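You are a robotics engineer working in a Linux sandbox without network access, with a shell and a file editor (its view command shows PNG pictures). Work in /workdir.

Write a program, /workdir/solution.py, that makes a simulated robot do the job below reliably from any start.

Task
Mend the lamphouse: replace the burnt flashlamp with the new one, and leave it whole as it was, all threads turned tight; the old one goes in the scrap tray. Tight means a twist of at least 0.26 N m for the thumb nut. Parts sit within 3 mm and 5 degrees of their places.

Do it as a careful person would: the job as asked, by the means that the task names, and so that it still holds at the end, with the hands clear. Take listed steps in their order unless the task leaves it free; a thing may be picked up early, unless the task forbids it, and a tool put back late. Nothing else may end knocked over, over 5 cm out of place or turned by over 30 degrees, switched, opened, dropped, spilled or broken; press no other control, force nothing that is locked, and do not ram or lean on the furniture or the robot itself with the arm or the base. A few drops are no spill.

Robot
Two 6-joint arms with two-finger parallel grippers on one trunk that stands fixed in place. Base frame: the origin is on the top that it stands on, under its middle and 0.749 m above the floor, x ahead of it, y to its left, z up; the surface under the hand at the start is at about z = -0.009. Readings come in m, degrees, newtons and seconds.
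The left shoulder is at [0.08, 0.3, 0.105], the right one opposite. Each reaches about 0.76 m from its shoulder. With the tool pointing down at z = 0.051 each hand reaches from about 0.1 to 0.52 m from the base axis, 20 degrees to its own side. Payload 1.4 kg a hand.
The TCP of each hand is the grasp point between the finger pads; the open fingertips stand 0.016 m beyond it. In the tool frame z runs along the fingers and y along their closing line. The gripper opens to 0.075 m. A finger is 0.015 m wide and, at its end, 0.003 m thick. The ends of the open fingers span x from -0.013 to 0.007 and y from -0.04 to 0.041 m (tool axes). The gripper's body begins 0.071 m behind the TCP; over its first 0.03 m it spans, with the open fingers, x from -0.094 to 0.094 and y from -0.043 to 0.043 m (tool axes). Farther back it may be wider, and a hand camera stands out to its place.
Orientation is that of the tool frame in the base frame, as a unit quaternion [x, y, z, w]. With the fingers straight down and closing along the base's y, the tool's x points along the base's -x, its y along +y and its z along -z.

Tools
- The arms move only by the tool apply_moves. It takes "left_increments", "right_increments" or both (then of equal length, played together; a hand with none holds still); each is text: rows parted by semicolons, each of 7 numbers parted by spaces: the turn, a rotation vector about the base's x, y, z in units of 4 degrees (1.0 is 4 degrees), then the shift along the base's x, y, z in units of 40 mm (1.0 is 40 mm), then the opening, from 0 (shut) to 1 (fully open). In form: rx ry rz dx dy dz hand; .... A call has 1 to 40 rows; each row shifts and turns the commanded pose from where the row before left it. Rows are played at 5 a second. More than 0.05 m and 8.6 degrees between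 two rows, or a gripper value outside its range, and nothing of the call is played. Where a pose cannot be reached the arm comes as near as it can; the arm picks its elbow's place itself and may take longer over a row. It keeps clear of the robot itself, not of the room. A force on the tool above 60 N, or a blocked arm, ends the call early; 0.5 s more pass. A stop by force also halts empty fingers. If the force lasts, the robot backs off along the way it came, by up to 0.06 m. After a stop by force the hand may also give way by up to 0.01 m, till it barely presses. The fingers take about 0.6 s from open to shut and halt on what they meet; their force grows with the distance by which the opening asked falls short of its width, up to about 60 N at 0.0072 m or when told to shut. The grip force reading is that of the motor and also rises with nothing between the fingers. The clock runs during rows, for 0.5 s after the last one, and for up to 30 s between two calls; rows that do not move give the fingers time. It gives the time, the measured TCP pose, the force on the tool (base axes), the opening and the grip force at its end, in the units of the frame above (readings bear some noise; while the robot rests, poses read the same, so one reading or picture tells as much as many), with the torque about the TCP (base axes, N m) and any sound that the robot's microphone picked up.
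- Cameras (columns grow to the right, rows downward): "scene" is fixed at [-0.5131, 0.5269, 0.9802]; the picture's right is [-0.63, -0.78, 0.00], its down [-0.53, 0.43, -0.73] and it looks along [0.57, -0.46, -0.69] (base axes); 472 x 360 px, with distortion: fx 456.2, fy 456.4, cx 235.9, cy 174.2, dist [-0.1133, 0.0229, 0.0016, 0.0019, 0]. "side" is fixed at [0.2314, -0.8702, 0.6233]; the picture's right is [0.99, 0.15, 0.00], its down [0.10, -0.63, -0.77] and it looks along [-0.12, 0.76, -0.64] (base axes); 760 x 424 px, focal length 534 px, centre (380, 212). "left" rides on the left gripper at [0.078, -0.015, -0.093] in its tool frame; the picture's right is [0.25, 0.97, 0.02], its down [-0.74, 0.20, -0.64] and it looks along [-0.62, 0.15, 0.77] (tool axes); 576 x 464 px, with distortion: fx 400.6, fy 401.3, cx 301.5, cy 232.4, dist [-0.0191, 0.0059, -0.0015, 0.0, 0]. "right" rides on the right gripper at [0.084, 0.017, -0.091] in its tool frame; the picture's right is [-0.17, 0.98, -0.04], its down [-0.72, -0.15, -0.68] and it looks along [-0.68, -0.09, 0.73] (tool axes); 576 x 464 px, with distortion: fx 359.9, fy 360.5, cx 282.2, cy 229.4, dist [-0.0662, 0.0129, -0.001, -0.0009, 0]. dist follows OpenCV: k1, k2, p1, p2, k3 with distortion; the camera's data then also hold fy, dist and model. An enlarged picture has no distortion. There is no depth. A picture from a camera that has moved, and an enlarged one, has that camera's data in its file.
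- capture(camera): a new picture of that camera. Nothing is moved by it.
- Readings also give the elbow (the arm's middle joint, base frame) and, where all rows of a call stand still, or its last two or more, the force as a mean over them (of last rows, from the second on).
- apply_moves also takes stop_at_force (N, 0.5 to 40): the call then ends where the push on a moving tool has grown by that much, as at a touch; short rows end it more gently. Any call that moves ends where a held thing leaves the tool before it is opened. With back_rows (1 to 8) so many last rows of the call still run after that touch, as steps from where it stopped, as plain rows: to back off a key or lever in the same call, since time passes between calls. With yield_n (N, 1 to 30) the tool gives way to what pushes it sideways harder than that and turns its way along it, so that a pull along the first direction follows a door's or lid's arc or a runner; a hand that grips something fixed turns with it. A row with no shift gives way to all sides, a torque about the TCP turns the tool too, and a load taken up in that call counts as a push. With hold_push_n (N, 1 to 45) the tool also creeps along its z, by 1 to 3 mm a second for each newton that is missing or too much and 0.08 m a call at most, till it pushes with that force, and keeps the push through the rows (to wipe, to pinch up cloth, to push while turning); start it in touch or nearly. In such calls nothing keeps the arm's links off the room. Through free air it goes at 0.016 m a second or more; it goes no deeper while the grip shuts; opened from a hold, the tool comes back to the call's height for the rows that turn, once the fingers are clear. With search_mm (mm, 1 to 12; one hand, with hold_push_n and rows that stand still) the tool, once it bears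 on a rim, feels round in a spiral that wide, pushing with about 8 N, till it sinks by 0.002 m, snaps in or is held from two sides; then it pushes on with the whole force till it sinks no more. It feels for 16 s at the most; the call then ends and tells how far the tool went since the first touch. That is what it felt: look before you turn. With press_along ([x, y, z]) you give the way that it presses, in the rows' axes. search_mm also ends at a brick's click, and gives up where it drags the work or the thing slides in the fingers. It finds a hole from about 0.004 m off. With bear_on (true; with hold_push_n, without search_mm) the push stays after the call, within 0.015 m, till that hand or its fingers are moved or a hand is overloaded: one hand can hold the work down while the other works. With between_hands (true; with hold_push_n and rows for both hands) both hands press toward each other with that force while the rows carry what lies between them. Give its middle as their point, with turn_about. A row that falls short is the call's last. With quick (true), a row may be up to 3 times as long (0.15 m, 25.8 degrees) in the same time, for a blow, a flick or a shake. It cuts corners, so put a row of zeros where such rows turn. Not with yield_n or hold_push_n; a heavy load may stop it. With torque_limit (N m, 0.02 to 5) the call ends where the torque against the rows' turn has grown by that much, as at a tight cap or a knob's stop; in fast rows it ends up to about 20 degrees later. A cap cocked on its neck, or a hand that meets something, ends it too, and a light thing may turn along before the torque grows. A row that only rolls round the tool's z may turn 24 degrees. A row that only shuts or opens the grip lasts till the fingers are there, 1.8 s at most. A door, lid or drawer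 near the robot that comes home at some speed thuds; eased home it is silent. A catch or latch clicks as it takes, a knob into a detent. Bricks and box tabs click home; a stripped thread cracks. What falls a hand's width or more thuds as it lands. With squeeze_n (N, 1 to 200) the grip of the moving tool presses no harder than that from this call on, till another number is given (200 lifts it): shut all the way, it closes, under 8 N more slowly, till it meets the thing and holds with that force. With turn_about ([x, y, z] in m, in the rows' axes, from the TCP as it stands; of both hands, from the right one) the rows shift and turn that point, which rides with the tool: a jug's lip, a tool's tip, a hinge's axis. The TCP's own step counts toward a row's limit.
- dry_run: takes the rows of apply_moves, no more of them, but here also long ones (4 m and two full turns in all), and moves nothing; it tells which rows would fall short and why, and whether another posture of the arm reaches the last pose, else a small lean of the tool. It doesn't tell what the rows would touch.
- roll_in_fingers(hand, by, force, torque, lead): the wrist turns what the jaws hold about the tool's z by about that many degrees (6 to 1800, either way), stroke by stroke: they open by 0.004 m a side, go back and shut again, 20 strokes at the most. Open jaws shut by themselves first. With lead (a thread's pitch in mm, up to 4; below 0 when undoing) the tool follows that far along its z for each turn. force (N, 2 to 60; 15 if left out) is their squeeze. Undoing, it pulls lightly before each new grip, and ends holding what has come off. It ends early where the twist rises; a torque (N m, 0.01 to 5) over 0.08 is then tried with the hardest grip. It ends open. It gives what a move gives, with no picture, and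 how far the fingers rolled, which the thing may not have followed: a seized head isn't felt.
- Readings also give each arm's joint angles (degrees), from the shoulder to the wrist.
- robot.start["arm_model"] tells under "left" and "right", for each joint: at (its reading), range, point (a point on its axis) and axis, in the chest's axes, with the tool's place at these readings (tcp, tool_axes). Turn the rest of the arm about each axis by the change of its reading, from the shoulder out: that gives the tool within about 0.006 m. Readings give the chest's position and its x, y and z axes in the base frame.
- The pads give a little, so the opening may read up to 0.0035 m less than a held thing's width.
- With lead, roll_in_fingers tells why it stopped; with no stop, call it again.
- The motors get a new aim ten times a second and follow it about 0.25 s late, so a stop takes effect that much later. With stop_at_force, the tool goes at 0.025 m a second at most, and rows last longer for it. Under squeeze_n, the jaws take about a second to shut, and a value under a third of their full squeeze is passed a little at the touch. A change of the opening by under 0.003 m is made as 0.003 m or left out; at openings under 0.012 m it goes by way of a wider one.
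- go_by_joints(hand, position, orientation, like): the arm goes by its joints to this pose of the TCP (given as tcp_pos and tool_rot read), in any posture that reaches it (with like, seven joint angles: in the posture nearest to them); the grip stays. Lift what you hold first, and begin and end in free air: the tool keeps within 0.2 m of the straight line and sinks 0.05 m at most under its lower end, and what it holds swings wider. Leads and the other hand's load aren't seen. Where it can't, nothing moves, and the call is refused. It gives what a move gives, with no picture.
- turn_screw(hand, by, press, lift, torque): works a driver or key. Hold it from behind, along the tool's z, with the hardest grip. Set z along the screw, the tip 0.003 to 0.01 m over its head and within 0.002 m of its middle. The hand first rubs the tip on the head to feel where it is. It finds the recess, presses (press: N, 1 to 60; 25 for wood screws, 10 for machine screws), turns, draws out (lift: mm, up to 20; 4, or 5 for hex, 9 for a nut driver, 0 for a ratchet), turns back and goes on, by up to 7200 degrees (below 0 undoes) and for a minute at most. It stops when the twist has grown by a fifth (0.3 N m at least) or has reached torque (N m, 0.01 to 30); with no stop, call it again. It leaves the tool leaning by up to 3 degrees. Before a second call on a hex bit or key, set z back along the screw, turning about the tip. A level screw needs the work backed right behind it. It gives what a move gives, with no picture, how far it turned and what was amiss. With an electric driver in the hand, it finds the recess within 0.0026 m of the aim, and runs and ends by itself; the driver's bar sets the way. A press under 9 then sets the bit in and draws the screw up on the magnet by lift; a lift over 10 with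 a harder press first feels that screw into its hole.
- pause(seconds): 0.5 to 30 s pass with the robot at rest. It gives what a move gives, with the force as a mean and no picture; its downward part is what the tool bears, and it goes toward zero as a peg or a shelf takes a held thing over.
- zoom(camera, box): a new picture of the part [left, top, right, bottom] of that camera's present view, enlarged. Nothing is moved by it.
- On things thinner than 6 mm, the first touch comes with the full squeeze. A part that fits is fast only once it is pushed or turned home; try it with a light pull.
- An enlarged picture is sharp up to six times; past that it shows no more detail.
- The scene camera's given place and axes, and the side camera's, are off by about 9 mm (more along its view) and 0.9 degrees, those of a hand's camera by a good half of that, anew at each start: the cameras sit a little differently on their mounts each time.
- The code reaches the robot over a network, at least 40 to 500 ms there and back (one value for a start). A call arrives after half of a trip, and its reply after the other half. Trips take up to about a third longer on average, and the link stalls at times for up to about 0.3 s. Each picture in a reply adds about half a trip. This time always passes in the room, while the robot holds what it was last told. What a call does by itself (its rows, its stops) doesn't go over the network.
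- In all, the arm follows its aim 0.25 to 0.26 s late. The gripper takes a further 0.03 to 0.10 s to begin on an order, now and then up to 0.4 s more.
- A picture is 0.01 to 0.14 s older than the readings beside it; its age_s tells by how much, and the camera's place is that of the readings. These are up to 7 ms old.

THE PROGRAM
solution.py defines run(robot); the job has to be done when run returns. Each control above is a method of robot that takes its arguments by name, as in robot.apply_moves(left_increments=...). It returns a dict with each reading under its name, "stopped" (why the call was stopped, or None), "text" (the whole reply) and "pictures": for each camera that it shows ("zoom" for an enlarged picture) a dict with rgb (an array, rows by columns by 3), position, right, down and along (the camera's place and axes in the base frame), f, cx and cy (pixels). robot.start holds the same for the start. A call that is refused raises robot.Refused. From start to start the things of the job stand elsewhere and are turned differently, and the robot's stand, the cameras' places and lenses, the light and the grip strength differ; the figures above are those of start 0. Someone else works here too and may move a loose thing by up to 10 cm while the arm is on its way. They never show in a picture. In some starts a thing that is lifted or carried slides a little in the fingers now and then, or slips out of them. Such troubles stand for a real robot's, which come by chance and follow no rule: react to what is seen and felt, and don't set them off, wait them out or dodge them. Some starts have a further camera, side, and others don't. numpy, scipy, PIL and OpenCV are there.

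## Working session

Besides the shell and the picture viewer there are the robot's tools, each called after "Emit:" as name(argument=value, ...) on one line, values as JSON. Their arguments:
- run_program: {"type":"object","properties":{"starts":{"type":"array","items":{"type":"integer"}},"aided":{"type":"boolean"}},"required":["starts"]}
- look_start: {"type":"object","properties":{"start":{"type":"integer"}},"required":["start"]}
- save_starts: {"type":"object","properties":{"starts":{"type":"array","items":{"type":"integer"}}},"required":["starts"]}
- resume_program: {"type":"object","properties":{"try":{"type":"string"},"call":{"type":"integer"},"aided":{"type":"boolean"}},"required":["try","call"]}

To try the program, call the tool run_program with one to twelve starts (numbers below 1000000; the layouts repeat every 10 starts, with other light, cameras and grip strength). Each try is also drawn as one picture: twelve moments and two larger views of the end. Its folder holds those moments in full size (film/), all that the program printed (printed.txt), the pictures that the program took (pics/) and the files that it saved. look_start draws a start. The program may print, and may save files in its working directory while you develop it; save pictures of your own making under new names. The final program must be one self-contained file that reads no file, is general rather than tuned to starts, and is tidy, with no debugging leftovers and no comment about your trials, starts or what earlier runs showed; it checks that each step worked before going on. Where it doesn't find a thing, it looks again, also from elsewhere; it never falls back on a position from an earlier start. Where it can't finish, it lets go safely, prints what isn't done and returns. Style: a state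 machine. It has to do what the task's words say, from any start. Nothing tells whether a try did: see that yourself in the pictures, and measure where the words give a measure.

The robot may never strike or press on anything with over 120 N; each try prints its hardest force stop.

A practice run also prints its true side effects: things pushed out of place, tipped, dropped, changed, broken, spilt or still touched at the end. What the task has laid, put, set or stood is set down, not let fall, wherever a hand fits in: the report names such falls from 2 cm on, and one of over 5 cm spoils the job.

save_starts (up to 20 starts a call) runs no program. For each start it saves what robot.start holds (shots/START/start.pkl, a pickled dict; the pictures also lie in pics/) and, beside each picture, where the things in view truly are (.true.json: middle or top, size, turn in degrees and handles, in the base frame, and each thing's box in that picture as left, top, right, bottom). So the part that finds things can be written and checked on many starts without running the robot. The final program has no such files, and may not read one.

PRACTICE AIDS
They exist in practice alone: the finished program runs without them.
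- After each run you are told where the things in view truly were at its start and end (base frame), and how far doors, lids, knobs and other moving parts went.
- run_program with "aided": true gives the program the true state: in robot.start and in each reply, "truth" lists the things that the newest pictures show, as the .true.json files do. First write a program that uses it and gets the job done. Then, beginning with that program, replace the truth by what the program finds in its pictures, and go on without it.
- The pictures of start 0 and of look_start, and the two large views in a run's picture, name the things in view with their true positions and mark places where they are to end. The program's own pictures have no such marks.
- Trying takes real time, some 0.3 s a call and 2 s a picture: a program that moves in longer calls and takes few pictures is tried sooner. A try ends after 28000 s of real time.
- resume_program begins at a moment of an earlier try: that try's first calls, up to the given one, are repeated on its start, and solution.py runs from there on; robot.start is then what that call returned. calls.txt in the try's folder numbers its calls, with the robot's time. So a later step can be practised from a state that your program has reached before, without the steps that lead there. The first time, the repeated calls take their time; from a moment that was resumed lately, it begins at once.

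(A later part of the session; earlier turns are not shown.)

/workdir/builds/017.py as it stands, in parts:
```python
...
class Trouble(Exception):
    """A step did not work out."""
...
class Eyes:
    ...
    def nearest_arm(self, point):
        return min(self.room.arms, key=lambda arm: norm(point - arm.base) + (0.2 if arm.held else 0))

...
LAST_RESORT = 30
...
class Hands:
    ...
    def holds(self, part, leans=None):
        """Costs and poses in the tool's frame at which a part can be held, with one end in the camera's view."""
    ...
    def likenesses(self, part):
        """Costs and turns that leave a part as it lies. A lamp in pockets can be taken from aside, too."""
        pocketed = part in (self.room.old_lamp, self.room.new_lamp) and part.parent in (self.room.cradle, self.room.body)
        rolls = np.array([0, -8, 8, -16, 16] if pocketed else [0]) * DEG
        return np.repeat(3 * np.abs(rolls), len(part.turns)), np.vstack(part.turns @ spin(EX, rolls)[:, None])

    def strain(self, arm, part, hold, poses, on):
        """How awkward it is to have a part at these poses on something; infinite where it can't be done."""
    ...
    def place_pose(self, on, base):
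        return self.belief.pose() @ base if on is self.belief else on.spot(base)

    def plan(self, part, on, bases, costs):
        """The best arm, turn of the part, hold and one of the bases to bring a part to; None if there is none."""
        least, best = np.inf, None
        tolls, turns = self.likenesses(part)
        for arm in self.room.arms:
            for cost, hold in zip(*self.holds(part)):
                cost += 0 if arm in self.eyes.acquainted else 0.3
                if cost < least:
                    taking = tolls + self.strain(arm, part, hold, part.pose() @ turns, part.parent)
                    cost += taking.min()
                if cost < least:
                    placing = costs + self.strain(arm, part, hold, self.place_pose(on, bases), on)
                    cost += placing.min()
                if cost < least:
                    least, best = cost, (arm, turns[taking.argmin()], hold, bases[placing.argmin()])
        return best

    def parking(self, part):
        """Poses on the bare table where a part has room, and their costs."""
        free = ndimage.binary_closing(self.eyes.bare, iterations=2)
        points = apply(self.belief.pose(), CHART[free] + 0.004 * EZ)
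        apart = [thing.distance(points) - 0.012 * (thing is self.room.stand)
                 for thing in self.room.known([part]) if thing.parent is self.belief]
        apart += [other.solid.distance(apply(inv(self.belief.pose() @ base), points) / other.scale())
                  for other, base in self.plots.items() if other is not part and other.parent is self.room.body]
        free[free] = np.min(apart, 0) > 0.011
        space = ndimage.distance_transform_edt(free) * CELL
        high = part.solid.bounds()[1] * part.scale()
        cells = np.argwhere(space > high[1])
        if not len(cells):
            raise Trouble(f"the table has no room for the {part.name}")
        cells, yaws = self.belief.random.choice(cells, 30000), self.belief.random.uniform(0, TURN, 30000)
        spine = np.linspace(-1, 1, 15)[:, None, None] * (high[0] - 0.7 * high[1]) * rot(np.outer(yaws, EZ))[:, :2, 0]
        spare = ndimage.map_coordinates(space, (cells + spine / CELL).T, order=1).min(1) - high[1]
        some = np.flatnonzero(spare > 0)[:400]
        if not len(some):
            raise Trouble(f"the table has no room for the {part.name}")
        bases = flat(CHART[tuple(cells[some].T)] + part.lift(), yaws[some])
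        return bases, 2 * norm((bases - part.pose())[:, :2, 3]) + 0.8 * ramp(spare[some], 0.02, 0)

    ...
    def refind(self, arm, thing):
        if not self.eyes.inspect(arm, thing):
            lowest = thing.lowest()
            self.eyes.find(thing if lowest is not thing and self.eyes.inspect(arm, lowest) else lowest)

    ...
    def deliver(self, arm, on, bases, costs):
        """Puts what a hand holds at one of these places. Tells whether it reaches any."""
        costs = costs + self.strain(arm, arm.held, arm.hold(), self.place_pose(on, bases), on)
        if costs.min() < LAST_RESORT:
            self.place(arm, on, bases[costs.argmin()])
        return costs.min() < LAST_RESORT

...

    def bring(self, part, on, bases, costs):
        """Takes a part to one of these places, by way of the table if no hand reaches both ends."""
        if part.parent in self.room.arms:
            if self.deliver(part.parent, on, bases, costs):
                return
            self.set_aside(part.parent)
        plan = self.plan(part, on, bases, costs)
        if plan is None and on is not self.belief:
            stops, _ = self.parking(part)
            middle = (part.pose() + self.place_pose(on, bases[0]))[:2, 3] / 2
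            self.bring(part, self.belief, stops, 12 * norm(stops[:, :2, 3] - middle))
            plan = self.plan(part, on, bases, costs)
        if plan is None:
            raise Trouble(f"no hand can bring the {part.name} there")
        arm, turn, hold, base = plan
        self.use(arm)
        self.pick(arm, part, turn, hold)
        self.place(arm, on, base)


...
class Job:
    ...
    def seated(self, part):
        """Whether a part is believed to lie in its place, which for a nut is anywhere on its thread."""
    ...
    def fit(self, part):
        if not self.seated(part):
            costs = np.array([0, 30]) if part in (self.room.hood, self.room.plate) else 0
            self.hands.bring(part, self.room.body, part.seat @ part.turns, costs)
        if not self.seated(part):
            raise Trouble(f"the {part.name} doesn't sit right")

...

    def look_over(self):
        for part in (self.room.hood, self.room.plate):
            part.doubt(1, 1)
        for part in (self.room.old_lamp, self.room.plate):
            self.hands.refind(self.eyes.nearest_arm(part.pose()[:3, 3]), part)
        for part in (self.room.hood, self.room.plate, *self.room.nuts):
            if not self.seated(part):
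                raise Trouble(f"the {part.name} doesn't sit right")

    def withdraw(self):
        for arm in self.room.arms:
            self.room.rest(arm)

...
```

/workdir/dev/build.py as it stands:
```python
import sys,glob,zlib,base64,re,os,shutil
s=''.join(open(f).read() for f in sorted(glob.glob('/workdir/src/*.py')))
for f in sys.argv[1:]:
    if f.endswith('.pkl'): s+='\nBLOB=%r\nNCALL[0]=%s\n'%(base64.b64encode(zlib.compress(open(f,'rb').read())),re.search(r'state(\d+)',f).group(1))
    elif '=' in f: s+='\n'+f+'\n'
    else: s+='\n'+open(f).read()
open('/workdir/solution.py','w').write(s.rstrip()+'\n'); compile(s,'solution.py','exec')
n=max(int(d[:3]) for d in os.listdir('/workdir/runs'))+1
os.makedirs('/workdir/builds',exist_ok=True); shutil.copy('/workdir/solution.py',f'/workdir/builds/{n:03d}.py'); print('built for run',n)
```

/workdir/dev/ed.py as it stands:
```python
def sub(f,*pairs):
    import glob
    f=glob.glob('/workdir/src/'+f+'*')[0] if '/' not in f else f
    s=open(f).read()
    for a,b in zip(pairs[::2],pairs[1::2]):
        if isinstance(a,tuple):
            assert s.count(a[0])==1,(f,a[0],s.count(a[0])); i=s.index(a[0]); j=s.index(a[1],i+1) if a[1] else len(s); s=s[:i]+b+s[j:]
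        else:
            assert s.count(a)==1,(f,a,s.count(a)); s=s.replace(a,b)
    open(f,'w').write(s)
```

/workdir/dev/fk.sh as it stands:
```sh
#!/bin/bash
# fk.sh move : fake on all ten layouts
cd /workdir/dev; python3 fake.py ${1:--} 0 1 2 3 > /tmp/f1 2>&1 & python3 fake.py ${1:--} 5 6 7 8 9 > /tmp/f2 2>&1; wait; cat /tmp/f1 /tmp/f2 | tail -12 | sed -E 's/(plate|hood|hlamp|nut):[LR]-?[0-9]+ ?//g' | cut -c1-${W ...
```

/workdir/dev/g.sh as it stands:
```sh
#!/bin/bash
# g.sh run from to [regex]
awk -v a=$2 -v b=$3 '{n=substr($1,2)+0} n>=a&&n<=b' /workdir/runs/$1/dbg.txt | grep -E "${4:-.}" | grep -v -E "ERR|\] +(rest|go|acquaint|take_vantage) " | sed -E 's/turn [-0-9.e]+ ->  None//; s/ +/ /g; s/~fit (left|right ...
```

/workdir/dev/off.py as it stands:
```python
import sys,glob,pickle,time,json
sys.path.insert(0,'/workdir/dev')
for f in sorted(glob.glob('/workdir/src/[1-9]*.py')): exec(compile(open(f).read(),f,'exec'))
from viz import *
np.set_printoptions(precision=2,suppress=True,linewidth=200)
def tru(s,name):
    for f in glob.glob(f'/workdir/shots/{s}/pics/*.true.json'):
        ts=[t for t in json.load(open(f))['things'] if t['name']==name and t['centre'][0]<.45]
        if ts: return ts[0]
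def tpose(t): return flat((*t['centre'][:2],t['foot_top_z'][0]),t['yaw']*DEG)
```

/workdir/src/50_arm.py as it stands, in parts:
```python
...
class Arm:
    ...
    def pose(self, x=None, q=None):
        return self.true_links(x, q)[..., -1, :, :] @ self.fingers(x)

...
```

```bash
cd /workdir; cat src/25_shapes.py; sed -n 1,30p src/10_geometry.py; wc -l dev/fake.py; sed -n 1,200p dev/fake.py | cut -c1-220
```

```text
# Measures of the lamphouse at scale 1, in metres. A part's frame lies under its middle, with x along
# its length; a lamp's frame lies on its axis.
STUD_X = 0.085
STUD_TOP = 0.0813
LAMP_Z = 0.048
HOOD_Z = 0.034
PLATE_Z = 0.062
NUT_Z = 0.070
CRADLE_Z = 0.020
TRAY_Z = 0.011
PITCH = 0.001
THREAD = 0.0055


def pockets(solid, x, y, z, stuff):
    """Adds the two pockets that take a lamp's caps."""
    for end in (-1, 1):
        solid.box((end * x[0], end * x[2]), (-y[1], y[1]), z[:2], stuff, 0.5, foot=1)
        solid.box((end * x[1], end * x[2]), (-y[1], y[1]), z[1:], stuff, 0.5)
        for side in (-1, 1):
            solid.box((end * x[0], end * x[1]), (side * y[0], side * y[1]), z[1:], stuff, 0.5)
    return solid


def body_shape():
    body = Solid().box((-115, 115), (-44.8, 44.8), (0.5, 11.5), DARK, foot=0.3)
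    body.box((-100, 100), (-26, 26), (11.5, 34), PLAIN)
    for end in (-1, 1):
        body.rod((end * 85, 0, 34), (end * 85, 0, 80.3), 3, PLAIN, 0.6, rims=(0, 0))
        body.ring((end * 85, 0, 81.3), EZ, 2, PLAIN, hole=True)
        body.rod((end * 70, 26, 20.2), (end * 70, 41.4, 20.2), 4.25, GOLD, rims=(0, 1))
        body.line((-40, end * 6.1, 34), (40, end * 6.1, 34), EZ, EZ, PLAIN, 0.5)
        body.line((end * 39.7, -26, 34), (end * 39.7, 26, 34), EZ, EZ, PLAIN, 0.5)
    return pockets(body, (45.25, 60.95, 63.9), (6.65, 9.3), (34, 42.5, 49), GOLD)


def cradle_shape():
    cradle = Solid().box((-70, 70), (-23.9, 23.9), (0.5, 4.8), BLUE, foot=0.3)
    return pockets(cradle, (46.1, 62.1, 66), (7.05, 10.9), (4.8, 14, 20), BLUE)


def lamp_shape():
    lamp = Solid().rod((-42, 0, 0), (42, 0, 0), 5, PLAIN, 0.6, rims=(0, 0))
    for end in (-1, 1):
        lamp.rod((end * 42.9, 0, 0), (end * 58.9, 0, 0), 5.9, PLAIN, bevel=1).ring((end * 60, 0, 0), end * EX, 5, PLAIN)
    return lamp


def hood_shape():
    return Solid().box((-71, 71), (-16.85, 16.85), (0, 27.8), GOLD, foot=0.3)


def plate_shape():
    plate = Solid().box((-100, 100), (-21.9, 21.9), (0.3, 8), ORANGE, foot=0.7)
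    for y in (-13.5, -4.5, 4.5, 13.5):
        plate.box((-45, 45), (y - 1.35, y + 1.35), (8, 18), ORANGE, 0.4)
    for x in (-85, 85):
        plate.ring((x, 0, 8), EZ, 3.9, PLAIN, hole=True)
    return plate


def nut_shape():
    nut = Solid().rod((0, 0, 5.9), (0, 0, 16), 13.7, DARK).rod((0, 0, 0), (0, 0, 5.9), 7, DARK, 0.3, rims=(1, 0))
    return nut.ring((0, 0, 16.3), EZ, 3.1, DARK, hole=True)


def tray_shape():
    tray = Solid().box((-87, 87), (-47.5, 47.5), (0, 3), RED, 0)
    for side in (-1, 1):
        tray.box((side * 83, side * 87), (-47.5, 47.5), (0, 27), RED, 0)
        tray.box((-87, 87), (side * 43.5, side * 47.5), (0, 27), RED, 0)
        for z, face, weight in ((27, EZ, 0.6), (1, -EZ, 0.2)):
            tray.line((-78, side * 47.5, z), (78, side * 47.5, z), face, side * EY, RED, weight)
            tray.line((side * 87, -39, z), (side * 87, 39, z), face, side * EX, RED, weight)
    return tray


# The leaflet is an A3 sheet on a stand. LEAFLET_INK tells how dark its print is, in squares of 15 mm.
LEAFLET_LEAN = 28 * DEG
LEAFLET_INK = """
    ..11212..1222121221.........
    .222322112221222221.........
    .2...1231.....3....214...12.
    .1...122...1..2...1122...11.
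    ............................
    .........1.....131....542...
    .142....1221...2454...24651.
    .465431134321.23323..23333..
    ...2563...2331..23331.23423.
    .........................2..
    11....1...........111....1..
    23...481.........122312222..
    11...11..52.................
    ..1......57752....111111111.
    ..2.....24667753.1767777767.
    .14433.167655663.1776666677.
    .34333...147754441766777677.
    ..13432.....2575..233333333.
    .....1...........1..........
    ............................
"""


def on_leaflet(across, up):
    return np.stack(np.broadcast_arrays(across, up * np.sin(LEAFLET_LEAN) - 96.5, up * np.cos(LEAFLET_LEAN) + 1), -1)


def leaflet_shape():
    face = np.array([0, -np.cos(LEAFLET_LEAN), np.sin(LEAFLET_LEAN)])
    leaflet = Solid().hull([corner for x in (-210, 210)
                            for corner in (on_leaflet(x, 0), on_leaflet(x, 297), (x, 96.5, 0))], PLAIN)
    for left, right, low, high in ((-210, 210, 0, 297), (-201, 201, 7, 267), (-101.5, 52, 7, 138), (58, 195.5, 38, 92)):
        corners = on_leaflet(np.array([left, right, right, left]), np.array([low, low, high, high]))
        for k in range(4):
            leaflet.line(corners[k - 1], corners[k], face, face, PLAIN, 0.3)
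    return leaflet


def stand_shape():
    """The robot's own mast and the feet of its arms, in the base frame."""
    stand = Solid().rod((0, 0, -10), (0, 0, 50), 55, HAND, 0).rod((0, 0, 50), (0, 0, 115), 50, HAND, 0)
    stand.hull([(x + back, y, z) for x in (-24, 32) for y in (-28, 28) for back, z in ((0, 90), (-170, 600))], HAND)
    for y in (-300, 300):
        stand.box((22, 98), (y - 102, y + 102), (-10, 26), HAND, 0).rod((60, y, 26), (60, y, 140), 42, HAND, 0)
    return stand


def finger_shape(gap):
    """Both fingers and the rail above them, in the tool's frame."""
    sections = [(16, 7.4, -2.5, -0.83, 1.65, 0), (14, 7.7, -5.8, -0.83, 2.08, 0),
                (-11, 8.5, -27.3, -0.2, 6.32, 0.44), (-51.2, 9.6, -64.3, 2.92, 22.94, 1.43)]
    fingers, half = Solid(), gap / 2 / MM
    for side in (-1, 1):
        end, tip, waist, root = [[(front, side * (half + inner), z), (front - bevel, side * (half + outer), z),
                                  (back, side * (half + outer), z), (back, side * (half + inner), z)]
                                 for z, front, back, inner, outer, bevel in sections]
        fingers.taper(end, tip, HAND, end=1).taper(tip, waist, HAND).taper(waist, root, HAND, 0.5)
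        fingers.box((-105, 10.6), (side * half, side * (half + 24)), (-61, -51), HAND, 0)
    return fingers.box((-95, 9), (-45, 45), (-80, -55), HAND, 0)


def hand_balls(gap, camera_y):
    """Rows of centre and radius of balls that cover a hand, in the tool's frame."""
    half = gap / 2 / MM
    finger = [(3, 1, 17, 3.2), (-7, 1, 15, 3.2), (3, 1, 6, 5), (-10, 1, 6, 5), (3, 3, -8, 6), (-10, 3, -8, 6),
              (-22, 3, -8, 6), (0, 7, -28, 10), (-20, 7, -28, 10), (-38, 7, -28, 10),
              (-2, 12, -56, 17), (-32, 12, -56, 17), (-62, 12, -56, 17), (-93, 12, -58, 17)]
    balls = [(x, side * (half + y), z, radius) for side in (-1, 1) for x, y, z, radius in finger]
    balls += [(x, y, -80, 28) for x in (-75, -42, -10) for y in (-22, 22)]
    balls += [(-44, 0, -120, 40), (-44, 0, -160, 40), (35, camera_y / MM / 2, -115, 20), (88, camera_y / MM, -102, 24)]
    return np.array(balls) * MM


import cv2
import numpy as np
from scipy import ndimage
from scipy.sparse.csgraph import dijkstra
from scipy.spatial import ConvexHull
from scipy.spatial.distance import cdist
from scipy.spatial.transform import Rotation

MM = 0.001
DEG = np.pi / 180
TURN = 2 * np.pi
EX, EY, EZ = np.eye(3)


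class Trouble(Exception):
    """A step did not work out."""


# ----------------------------------------------------------------------------- rigid motions
# Poses are 4 x 4 matrices. These functions also take stacks of their arguments.

def rot(v):
    v = np.asarray(v, float)
    return Rotation.from_rotvec(v.reshape(-1, 3)).as_matrix().reshape(v.shape + (3,))


def rotvec(R):
    w = np.stack([R[..., 2, 1] - R[..., 1, 2], R[..., 0, 2] - R[..., 2, 0], R[..., 1, 0] - R[..., 0, 1]], -1)
    return unit(w) * np.arctan2(norm(w), R[..., 0, 0] + R[..., 1, 1] + R[..., 2, 2] - 1)[..., None]

84 dev/fake.py
# kinematic fake: no physics, eyes replaced by truth; tests planning only
from off import *
import traceback,os,off
if os.environ.get('HOOKS'): os.environ['DBG']='/tmp/fakedbg'; exec(open('/workdir/dev/hooks.py').read(),off.__dict__)
class Fake:
    class Refused(Exception): pass
    def __init__(s,k): s.start=pickle.load(open(f'/workdir/shots/{k}/start.pkl','rb')); s.t=0; s.calls=0; s.last=s.start
    def capture(s,camera): return {'pictures':s.start['pictures']}
    def go_by_joints(s,**k): return s.start
def layout(k,move=None,rng=None):
    L={}
    for n in ('lamphouse body','leaflet','scrap tray','lamp cradle'):
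        t=next((t for t in (tru(k%10+10*j,n) for j in range(4)) if t),None)
        L[n]=flat((*t['centre'][:2],0),(wrap(t['yaw']*DEG+np.pi/2,np.pi)-np.pi/2))
        if n=='lamphouse body': sc=t['size'][0]/.23
    return L,sc
def trial(k,move=None,seed=0,verbose=True):
    rb=Fake(k); job=Job(rb); R=job.room; B=R.belief; L,sc=layout(k); B.x[R.body.size]=sc-1; B.random=np.random.default_rng(seed); rng=B.random
    stats={'minclear':1,'rows':0}; paths=[]; notes=[]
    def play(self,aims,gaps=None,**o):
        aims=self.within_limits(np.array(aims),.6*DEG); gaps=np.broadcast_to(self.asked if gaps is None else gaps,len(aims))
        T=self.read_pose(np.vstack([self.aim,aims])); d=offset(T[:-1],T[1:]); f=3 if o.get('quick') else 1
        assert norm(d[:,:3]).max()<.05*f and norm(d[:,3:]).max()<8.6*DEG*f,(norm(d[:,:3]).max(),norm(d[:,3:]).max()/DEG)
        paths.append(T[:,:3,3]); self.aim=self.q=aims[-1]; self.asked=gaps[-1]; self.gap=self.asked if self.asked else self.wide; self.solid=finger_shape(self.gap); rb.t+=.2*len(aims)+.7
    Arm.play=play; Arm.refuses=lambda s,p:False; Arm.wide=0
    def clasp(s,arm,part): arm.wide=part.width*sc; arm.grip(0)
    Hands.clasp=clasp
    def td(arm,target): arm.move(target); return 0
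    Hands.touch_down=staticmethod(td)
    Spanner.twist=lambda s,readings=1: (s.height()<1e-5)*.6
    Eyes.look=lambda s,*a,**k: True
    def glance(s,arm): s.bare=R.among_things()
    Eyes.glance=glance; Eyes.measure_fingers=lambda s,a:None
    View.__init__=lambda s,*a:None
    ov=Eyes.__dict__.get('_ov',Eyes.overview); Eyes._ov=ov
    Eyes.overview=lambda s: ov(s)[:0]
    names={R.body:'lamphouse body',R.leaflet:'leaflet',R.tray:'scrap tray',R.cradle:'lamp cradle'}
    def spot(s,views,thing,wrong=()):
        thing.put(B,L[names[thing]],ANYWHERE)
        if thing is R.cradle and move:
            th=getattr(R,move); b0=th.base
            for _ in range(100):
                th.base=pose(rot(EZ*rng.uniform(0,TURN))[0]*rng.uniform(.06,.1))@b0@spin(EZ,rng.uniform(-.3,.3))
                if all(o.distance(th.rim()).min()>.015 for o in R.known(R.pile(th))) and th.base[0,3]>.1: break
            else: th.base=b0
        return True
    Eyes.spot=spot
    go=Room.__dict__.get('_go',Room.go); Room._go=go
    rt=Room.__dict__.get('_rt',Room.route); Room._rt=rt
    def route(s,arm,goal,margin):
        t0=time.time(); p=rt(s,arm,goal,margin); c=s.clearance(arm,p).min(); stats['minclear']=min(stats['minclear'],c); stats['rows']+=len(p)
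        if c<.004 or time.time()-t0>2 or len(p)>60: notes.append('route %s c=%.0f rows=%d %.1fs'%(arm.side,c*1000,len(p),time.time()-t0))
        return p
    Room.route=route
    pk=Hands.__dict__.get('_pk',Hands.pick); Hands._pk=pk
    def pick(s,arm,part,turn,hold): notes.append('%s:%s%.0f'%(part.name.split()[-1][-5:],arm.side[0].upper(),np.arcsin(hold[2,0])/DEG)); pk(s,arm,part,turn,hold)
    Hands.pick=pick
    un=Spanner.__dict__.get('_un',Spanner.undo); Spanner._un=un
    def undo(s): notes.append('stroke%s%.0f'%(s.arm.side[0].upper(),(s.high-s.low)/DEG)); un(s)
    Spanner.undo=undo
    br=Spanner.__dict__.get('_br',Spanner.braced); Spanner._br=br
    def brace(s,n):
        br(s,n)
        if not s.helper: return s
        a,ra=s.arm.bulk(s.arm.solve(s.tool(np.linspace(s.low,s.high,9))),.04); b,rb_=s.helper.arm.bulk(s.helper.arm.q)
        notes.append('brace%s%.0f/%.0fmm'%(s.arm.side[0].upper(),(s.high-s.low)/DEG,min((cdist(x,b)-rb_-ra[:,None]).min() for x in a)/MM))
        return s
    Spanner.braced=brace; R.slippery=bool(os.environ.get('SLIP'))
    t0=time.time(); im=np.full((325,650,3),255,np.uint8); px=lambda p:np.int32(np.stack([(.65-p[...,1])*500,(.55-p[...,0])*500],-1)); ok='ok'
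    def snap():
        im[cv2.resize(job.eyes.bare[::-1,::-1].astype(np.uint8),(650,325))>0]=225
        for th in R.known([R.stand]): cv2.polylines(im,[cv2.convexHull(px(th.rim()))],True,(0,0,0))
        for a in R.arms: cv2.circle(im,tuple(px(a.base).tolist()),20,(0,0,0))
    for name,f in job.STATES:
        try: f(job,R)
        except Trouble as e: ok='FAIL %s: %s'%(name,e); snap(); break
        if 'scrap' in name: snap()
    for p in paths: cv2.polylines(im,[px(p)],False,(255,120,120))
    cv2.putText(im,f'{k} {move}',(3,14),0,.5,(0,0,200))
    print(k,move,seed,ok,'sim %.0fs cpu %.0fs'%(rb.t,time.time()-t0),'clear %.0f'%(stats['minclear']*1000),'rows',stats['rows'],' '.join(notes),flush=True)
    return im
if __name__=='__main__':
    mv=None if sys.argv[1]=='-' else sys.argv[1]
    sheet([trial(k%40,mv,k) for k in map(int,sys.argv[2:])],3,'/workdir/view/m.png')
```

```bash
cd /workdir; cat > /tmp/e.py <<'EOF'
exec(open('/workdir/dev/ed.py').read())
sub('80',
('    def plan(self, part, on, bases, costs):','    def parking('),
'''    def reversal(self, part, turns, on, bases):
        """For each turn and base, the cost of putting the hood or the plate back the other way round."""
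        one_way = on is self.room.body and part in (self.room.hood, self.room.plate)
        return LAST_RESORT * one_way * (np.outer((part.seat @ turns)[..., 0, 0], bases[:, 0, 0]) < 0)

    def plan(self, part, on, bases, costs, least=np.inf):
        """The best arm, turn of the part, hold and one of the bases to bring a part to; None if there is none."""
        best, (tolls, turns) = None, self.likenesses(part)
        costs = costs + self.reversal(part, turns, on, bases)
        for arm in self.room.arms:
            for cost, hold in zip(*self.holds(part)):
                cost = cost + tolls + (0 if arm in self.eyes.acquainted else 0.3)
                if cost.min() < least:
                    cost = cost + self.strain(arm, part, hold, part.pose() @ turns, part.parent)
                if cost.min() < least:
                    cost = cost[:, None] + costs + self.strain(arm, part, hold, self.place_pose(on, bases), on)
                if cost.min() < least:
                    turn, base = np.unravel_index(cost.argmin(), cost.shape)
                    least, best = cost.min(), (arm, turns[turn], hold, bases[base])
        return best

''',
'''        costs = costs + self.strain(arm, arm.held, arm.hold(), self.place_pose(on, bases), on)
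''',
'''        costs = costs + self.reversal(arm.held, pose(), on, bases)
        costs = costs + self.strain(arm, arm.held, arm.hold(), self.place_pose(on, bases), on)
''',
'''        plan = self.plan(part, on, bases, costs)
        if plan is None and on is not self.belief:''',
'''        plan = self.plan(part, on, bases, costs, LAST_RESORT)
        if plan is None and on is not self.belief:''',
'''    def bring(self, part, on, bases, costs):''','''    def bring(self, part, on, bases, costs=0):''')
sub('90',
'''            costs = np.array([0, 30]) if part in (self.room.hood, self.room.plate) else 0
            self.hands.bring(part, self.room.body, part.seat @ part.turns, costs)
''','''            self.hands.bring(part, self.room.body, part.seat @ part.turns)
''',
('    def look_over(self):','    def withdraw('),
'''    def look_over(self):
        for part in (self.room.old_lamp, self.room.plate):
            self.hands.refind(self.eyes.nearest_arm(part.pose()[:3, 3]), part)
        for part in (self.room.plate, *self.room.nuts):
            if not self.seated(part):
                raise Trouble(f"the {part.name} doesn't sit right")

''')
EOF
python3 /tmp/e.py; cd dev; time ./fk.sh; HOOKS=1 python3 fake.py - 1 | cut -c1-200; W=170 ./g.sh 017_start20 1029 1060
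```

```text
0 None 0 ok sim 868s cpu 36s clear 11 rows 1213 strokeR250 strokeL210 
1 None 1 ok sim 792s cpu 25s clear 11 rows 938 strokeL255 strokeL260 
2 None 2 ok sim 889s cpu 42s clear 10 rows 1269 strokeR250 strokeL190 route left c=12 rows=28 2.6s route left c=15 rows=28 2.3s route right c=19 rows=33 2.2s 
3 None 3 ok sim 803s cpu 26s clear 12 rows 892 strokeL200 strokeL260 
5 None 5 ok sim 809s cpu 29s clear 10 rows 992 strokeL240 strokeL250 route left c=26 rows=34 2.0s 
6 None 6 ok sim 789s cpu 28s clear 9 rows 890 strokeL240 strokeL250 
7 None 7 ok sim 826s cpu 33s clear 0 rows 965 route left c=0 rows=11 0.6s strokeL185 route left c=0 rows=6 0.3s strokeL255 route left c=23 rows=31 2.3s route left c=17 rows=28 2.0s 
8 None 8 ok sim 802s cpu 28s clear 11 rows 831 strokeL235 strokeL245 route left c=11 rows=31 2.1s 
9 None 9 ok sim 787s cpu 22s clear 7 rows 892 strokeL245 strokeL250 
1 None 1 ok sim 792s cpu 19s clear 11 rows 938 strokeL255 strokeL260 plate:L0 hood:L0 hlamp:L0 hlamp:L0 hood:L0 plate:L0 nut:L0 nut:L0
[1029] ~ 0.89 z=0.7 d=0.3mm/0.1 | house=0.85/33 hood=0.52/6 plate=0.84/54 nut=0.91/21
[1029] let_go -> 0.0001235 
[1029] let_go -> 0.000289 
[1029] ===== 17 look the work over failures 0 scale 1.026
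[1029] refind R burnt_flashlamp
[1029] inspect R burnt_flashlamp
[1032] ~ 0.85 z=1.9 d=0.5mm/0.1 | tray=0.93/19 hlamp=0.74/38
[1033] ~ 0.79 z=1.5 d=0.6mm/0.1 | house=0.72/20 plate=0.91/12 nut=0.92/6
[1033] ~ 0.00 z=0.0 d=0.0mm/0.0 | 
[1033] ~ 0.88 z=0.8 d=0.1mm/0.0 | tray=0.93/19 hlamp=0.79/38
[1033] ~ 0.73 z=0.9 d=0.2mm/0.0 | aflet=0.73/9
[1033] refind R clamp_plate
[1033] inspect R clamp_plate
[1036] ~ 0.79 z=2.9 d=1.2mm/0.2 | house=0.78/46 plate=0.76/54 nut=0.91/19 nut=0.88/17
[1037] ~ 0.79 z=0.5 d=0.1mm/0.0 | house=0.79/46 plate=0.73/53 nut=0.91/19 nut=0.84/17
[1037] ~ 0.00 z=0.0 d=0.0mm/0.0 | 
[1037] ~ 0.87 z=1.2 d=0.1mm/0.1 | tray=0.77/10 hlamp=0.89/22
[1037] ~ 0.67 z=0.6 d=0.1mm/0.0 | aflet=0.67/13
[1037] ===== 17 look the work over failures 1 scale 1.026
[1037] back_off L
[1038] back_off R
[1039] refind R burnt_flashlamp
[1039] inspect R burnt_flashlamp
[1042] ~ 0.78 z=1.5 d=0.4mm/0.1 | tray=0.80/15 hlamp=0.78/39
[1043] ~ 0.00 z=0.0 d=0.0mm/0.0 | 
[1043] ~ 0.00 z=0.0 d=0.0mm/0.0 | 
[1043] ~ 0.77 z=0.8 d=0.1mm/0.0 | tray=0.79/15 hlamp=0.77/39
[1043] ~ 0.00 z=0.0 d=0.0mm/0.0 | 
[1043] refind R clamp_plate
[1043] inspect R clamp_plate
[1046] ~ 0.86 z=2.2 d=0.7mm/0.2 | house=0.77/38 hood=0.94/5 plate=0.83/55 nut=0.92/21 nut=0.79/20
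[1047] ~ 0.86 z=1.0 d=0.1mm/0.1 | house=0.80/39 hood=0.63/5 plate=0.82/55 nut=0.92/21 nut=0.82/20
[1047] ~ 0.00 z=0.0 d=0.0mm/0.0 | 
[1047] ~ 0.72 z=1.3 d=0.2mm/0.1 | tray=0.38/8 hlamp=0.83/19
[1047] ~ 0.72 z=0.7 d=0.1mm/0.1 | aflet=0.72/14
[1047] ===== 17 look the work over failures 2 scale 1.026
[1047] back_off L
[1048] back_off R
[1049] refind R burnt_flashlamp
[1049] inspect R burnt_flashlamp
[1052] ~ 0.89 z=0.6 d=0.3mm/0.1 | tray=0.94/19 hlamp=0.81/39
[1053] ~ 0.78 z=1.3 d=0.2mm/0.1 | house=0.68/19 plate=0.95/12 nut=0.90/4
[1053] ~ 0.00 z=0.0 d=0.0mm/0.0 | 
[1053] ~ 0.87 z=0.5 d=0.1mm/0.0 | tray=0.94/19 hlamp=0.77/39
[1053] ~ 0.78 z=0.7 d=0.1mm/0.0 | aflet=0.78/8
[1053] refind R clamp_plate
[1053] inspect R clamp_plate
[1056] ~ 0.74 z=1.5 d=0.4mm/0.1 | house=0.62/70 plate=0.76/52 nut=0.97/17 nut=0.92/20
[1056] ~ 0.74 z=1.3 d=0.5mm/0.1 | house=0.61/69 plate=0.76/53 nut=0.97/17 nut=0.92/20
[1056] ~ 0.74 z=1.3 d=0.5mm/0.1 | house=0.61/70 plate=0.76/53 nut=0.97/17 nut=0.92/20
[1057] ~ 0.74 z=1.3 d=0.1mm/0.0 | house=0.57/69 plate=0.80/52 nut=0.99/17 nut=0.90/20
[1057] ~ 0.46 z=0.6 d=0.0mm/0.0 | radle=0.46/14
[1057] ~ 0.00 z=0.0 d=0.0mm/0.0 | 
[1057] ~ 0.64 z=0.9 d=0.1mm/0.1 | aflet=0.64/11
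[1057] back_off L
[1058] back_off R
real	2m22.897s
user	4m31.832s
sys	0m1.572s
```

```bash
cd /workdir; cat dev/replay.py | cut -c1-240; cat dev/pics.py | cut -c1-200; grep -E "\] +find " runs/01[4-7]*/dbg.txt | cut -c1-120
```

```text
# python3 dev/replay.py run ncols call... : replays the run's own build offline, draws the last fit of each call
import os; os.environ['DBG']='/tmp/dbg.txt'
from pics import *
from viz import *
class Done(BaseException): pass
class Replay:
    class Refused(Exception): pass
    def __init__(s,L,files,n0,n,last): s.L,s.files,s.n0,s.n,s.end=L,files,n0,n,last; s.start=L[n-n0][2]
    def __getattr__(s,name):
        if name.startswith('__'): raise AttributeError(name)
        def f(**kw):
            s.n+=1
            if s.n>s.end or s.n-s.n0>=len(s.L): raise Done
            nm,k,r=s.L[s.n-s.n0]; assert nm==name,(s.n,nm,name)
            if 'refused' in r: raise s.Refused(r['refused'])
            r=dict(r)
            if r.get('pictures'): r['pictures']={c:dict(d,rgb=cv2.imread(s.files[s.n])[:,:,::-1]) for c,d in r['pictures'].items()}
            return r
        return f
def replay(run,first,last,overlay=None,new=False):
    run,L,files,n0=load(run); G={'__name__':'solution'}
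    src=''.join(open(f).read() for f in sorted(glob.glob('/workdir/src/*.py'))+['/workdir/dev/hooks.py']) if new else open('/workdir/builds/%s.py'%os.path.basename(run)[:3]).read()
    exec(compile(src,'build','exec'),G)
    st=max(n for n in (int(re.search(r'state(\d+)',f).group(1)) for f in glob.glob(run+'/state*.pkl')) if n<first)
    rb=G['Rec'](Replay(L,files,n0,st,last)); G['NCALL'][0]=st; job=G['load_state'](rb,open(f'{run}/state{st}.pkl','rb').read())
    if overlay: G['OVERLAY'][0]=lambda p,m,tag: overlay(G['NCALL'][0],p,m,tag)
    try: job.run()
    except Done: pass
    return G,job
if __name__=='__main__':
    want=list(map(int,sys.argv[3:])); got={}
    def ov(n,p,m,tag):
        if n in want and m.x is not None:
            key=list(m.tally)[0].name; d=got.setdefault((n,id(p)),{})
            if key not in d or m.merit()>d[key][3]+3: d[key]=(p,m.lines,tag,m.merit())
    if os.path.exists('/workdir/view/m.png'): os.remove('/workdir/view/m.png')
    allw=want
    for w in allw:
        want=[w]
        try: replay(sys.argv[1],w,w,ov,bool(os.environ.get('NEW')))
        except AssertionError as e: print('diverged',e)
    k=float(os.environ.get('K',1))
    sheet([draw(list(d.values())[0][0],[l for v in d.values() for l in v[1]],k*576/list(d.values())[0][0].size[0],label=f'{n} '+' '.join(v[2] for v in d.values())) for (n,_),d in got.items()],int(sys.argv[2]),'/workdir/view/m.png')
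# python3 dev/pics.py run ncols call... : montage of the program's pictures by my call number
import sys,glob,pickle,json,re,numpy as np,cv2
sys.path.insert(0,'/workdir/dev')
def load(run):
    run=glob.glob(f'/workdir/runs/{run}')[0]; L=pickle.load(open(run+'/log.pkl','rb'))
    fs=sorted(glob.glob(run+'/pics/*.png'),key=lambda f:int(re.search(r'/(\d+)_[a-z]+\.png',f).group(1)))
    js=[json.load(open(f[:-3]+'json')) for f in fs]; k=0; first=int(re.match(r'\[(\d+)',open(run+'/dbg.txt').read()).group(1)); n0=0 if first<=5 else first; files={}
    for n,(name,kw,r) in enumerate(L):
        for c,d in (r.get('pictures') or {}).items():
            if not n: continue
            j=next((j for j in range(k,len(fs)) if fs[j].endswith(c+'.png') and np.allclose(js[j]['position'],d['position']) and js[j]['cx']==d['cx'] and js[j].get('age_s')==d.get('age_s')),None)
            if j is not None: files[n+n0]=fs[j]; k=j+1
    return run,L,files,n0
if __name__=='__main__':
    from viz import sheet
    run,L,files,n0=load(sys.argv[1]); ims=[]
    for n in map(int,sys.argv[3:]):
        n=min(files,key=lambda m:abs(m-n)); im=cv2.imread(files[n])[:,:,::-1].copy(); im=cv2.resize(im,(576,464)) if im.shape[1]>600 else im; cv2.putText(im,str(n),(3,14),0,.5,(255,255,0)); ims.append
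    sheet(ims,int(sys.argv[2]),'/workdir/view/m.png')
runs/014_start1/dbg.txt:[30 49s]  find lamp_cradle
runs/014_start10/dbg.txt:[441 779s]      find first_thumb_nut
runs/014_start15/dbg.txt:[38 61s]  find lamp_cradle
runs/014_start2/dbg.txt:[30 42s]  find lamp_cradle
runs/014_start3/dbg.txt:[30 46s]  find lamp_cradle
runs/014_start34/dbg.txt:[594 773s]     find lamphouse
runs/014_start37/dbg.txt:[30 45s]  find lamp_cradle
runs/014_start37/dbg.txt:[652 913s]     find lamphouse
runs/014_start37/dbg.txt:[705 985s] find lamphouse
runs/014_start37/dbg.txt:[766 1076s] find lamphouse
runs/014_start8/dbg.txt:[645 977s]      find second_thumb_nut
runs/015_start34/dbg.txt:[397 536s]      find reflector_hood
runs/016_start25/dbg.txt:[38 65s]  find lamp_cradle
runs/017_start25/dbg.txt:[38 67s]  find lamp_cradle
runs/017_start34/dbg.txt:[554 727s]      find clamp_plate
```

```bash
cd /workdir; python3 dev/build.py dev/hooks.py Job.TRIES=4
```

```text
built for run 18
```

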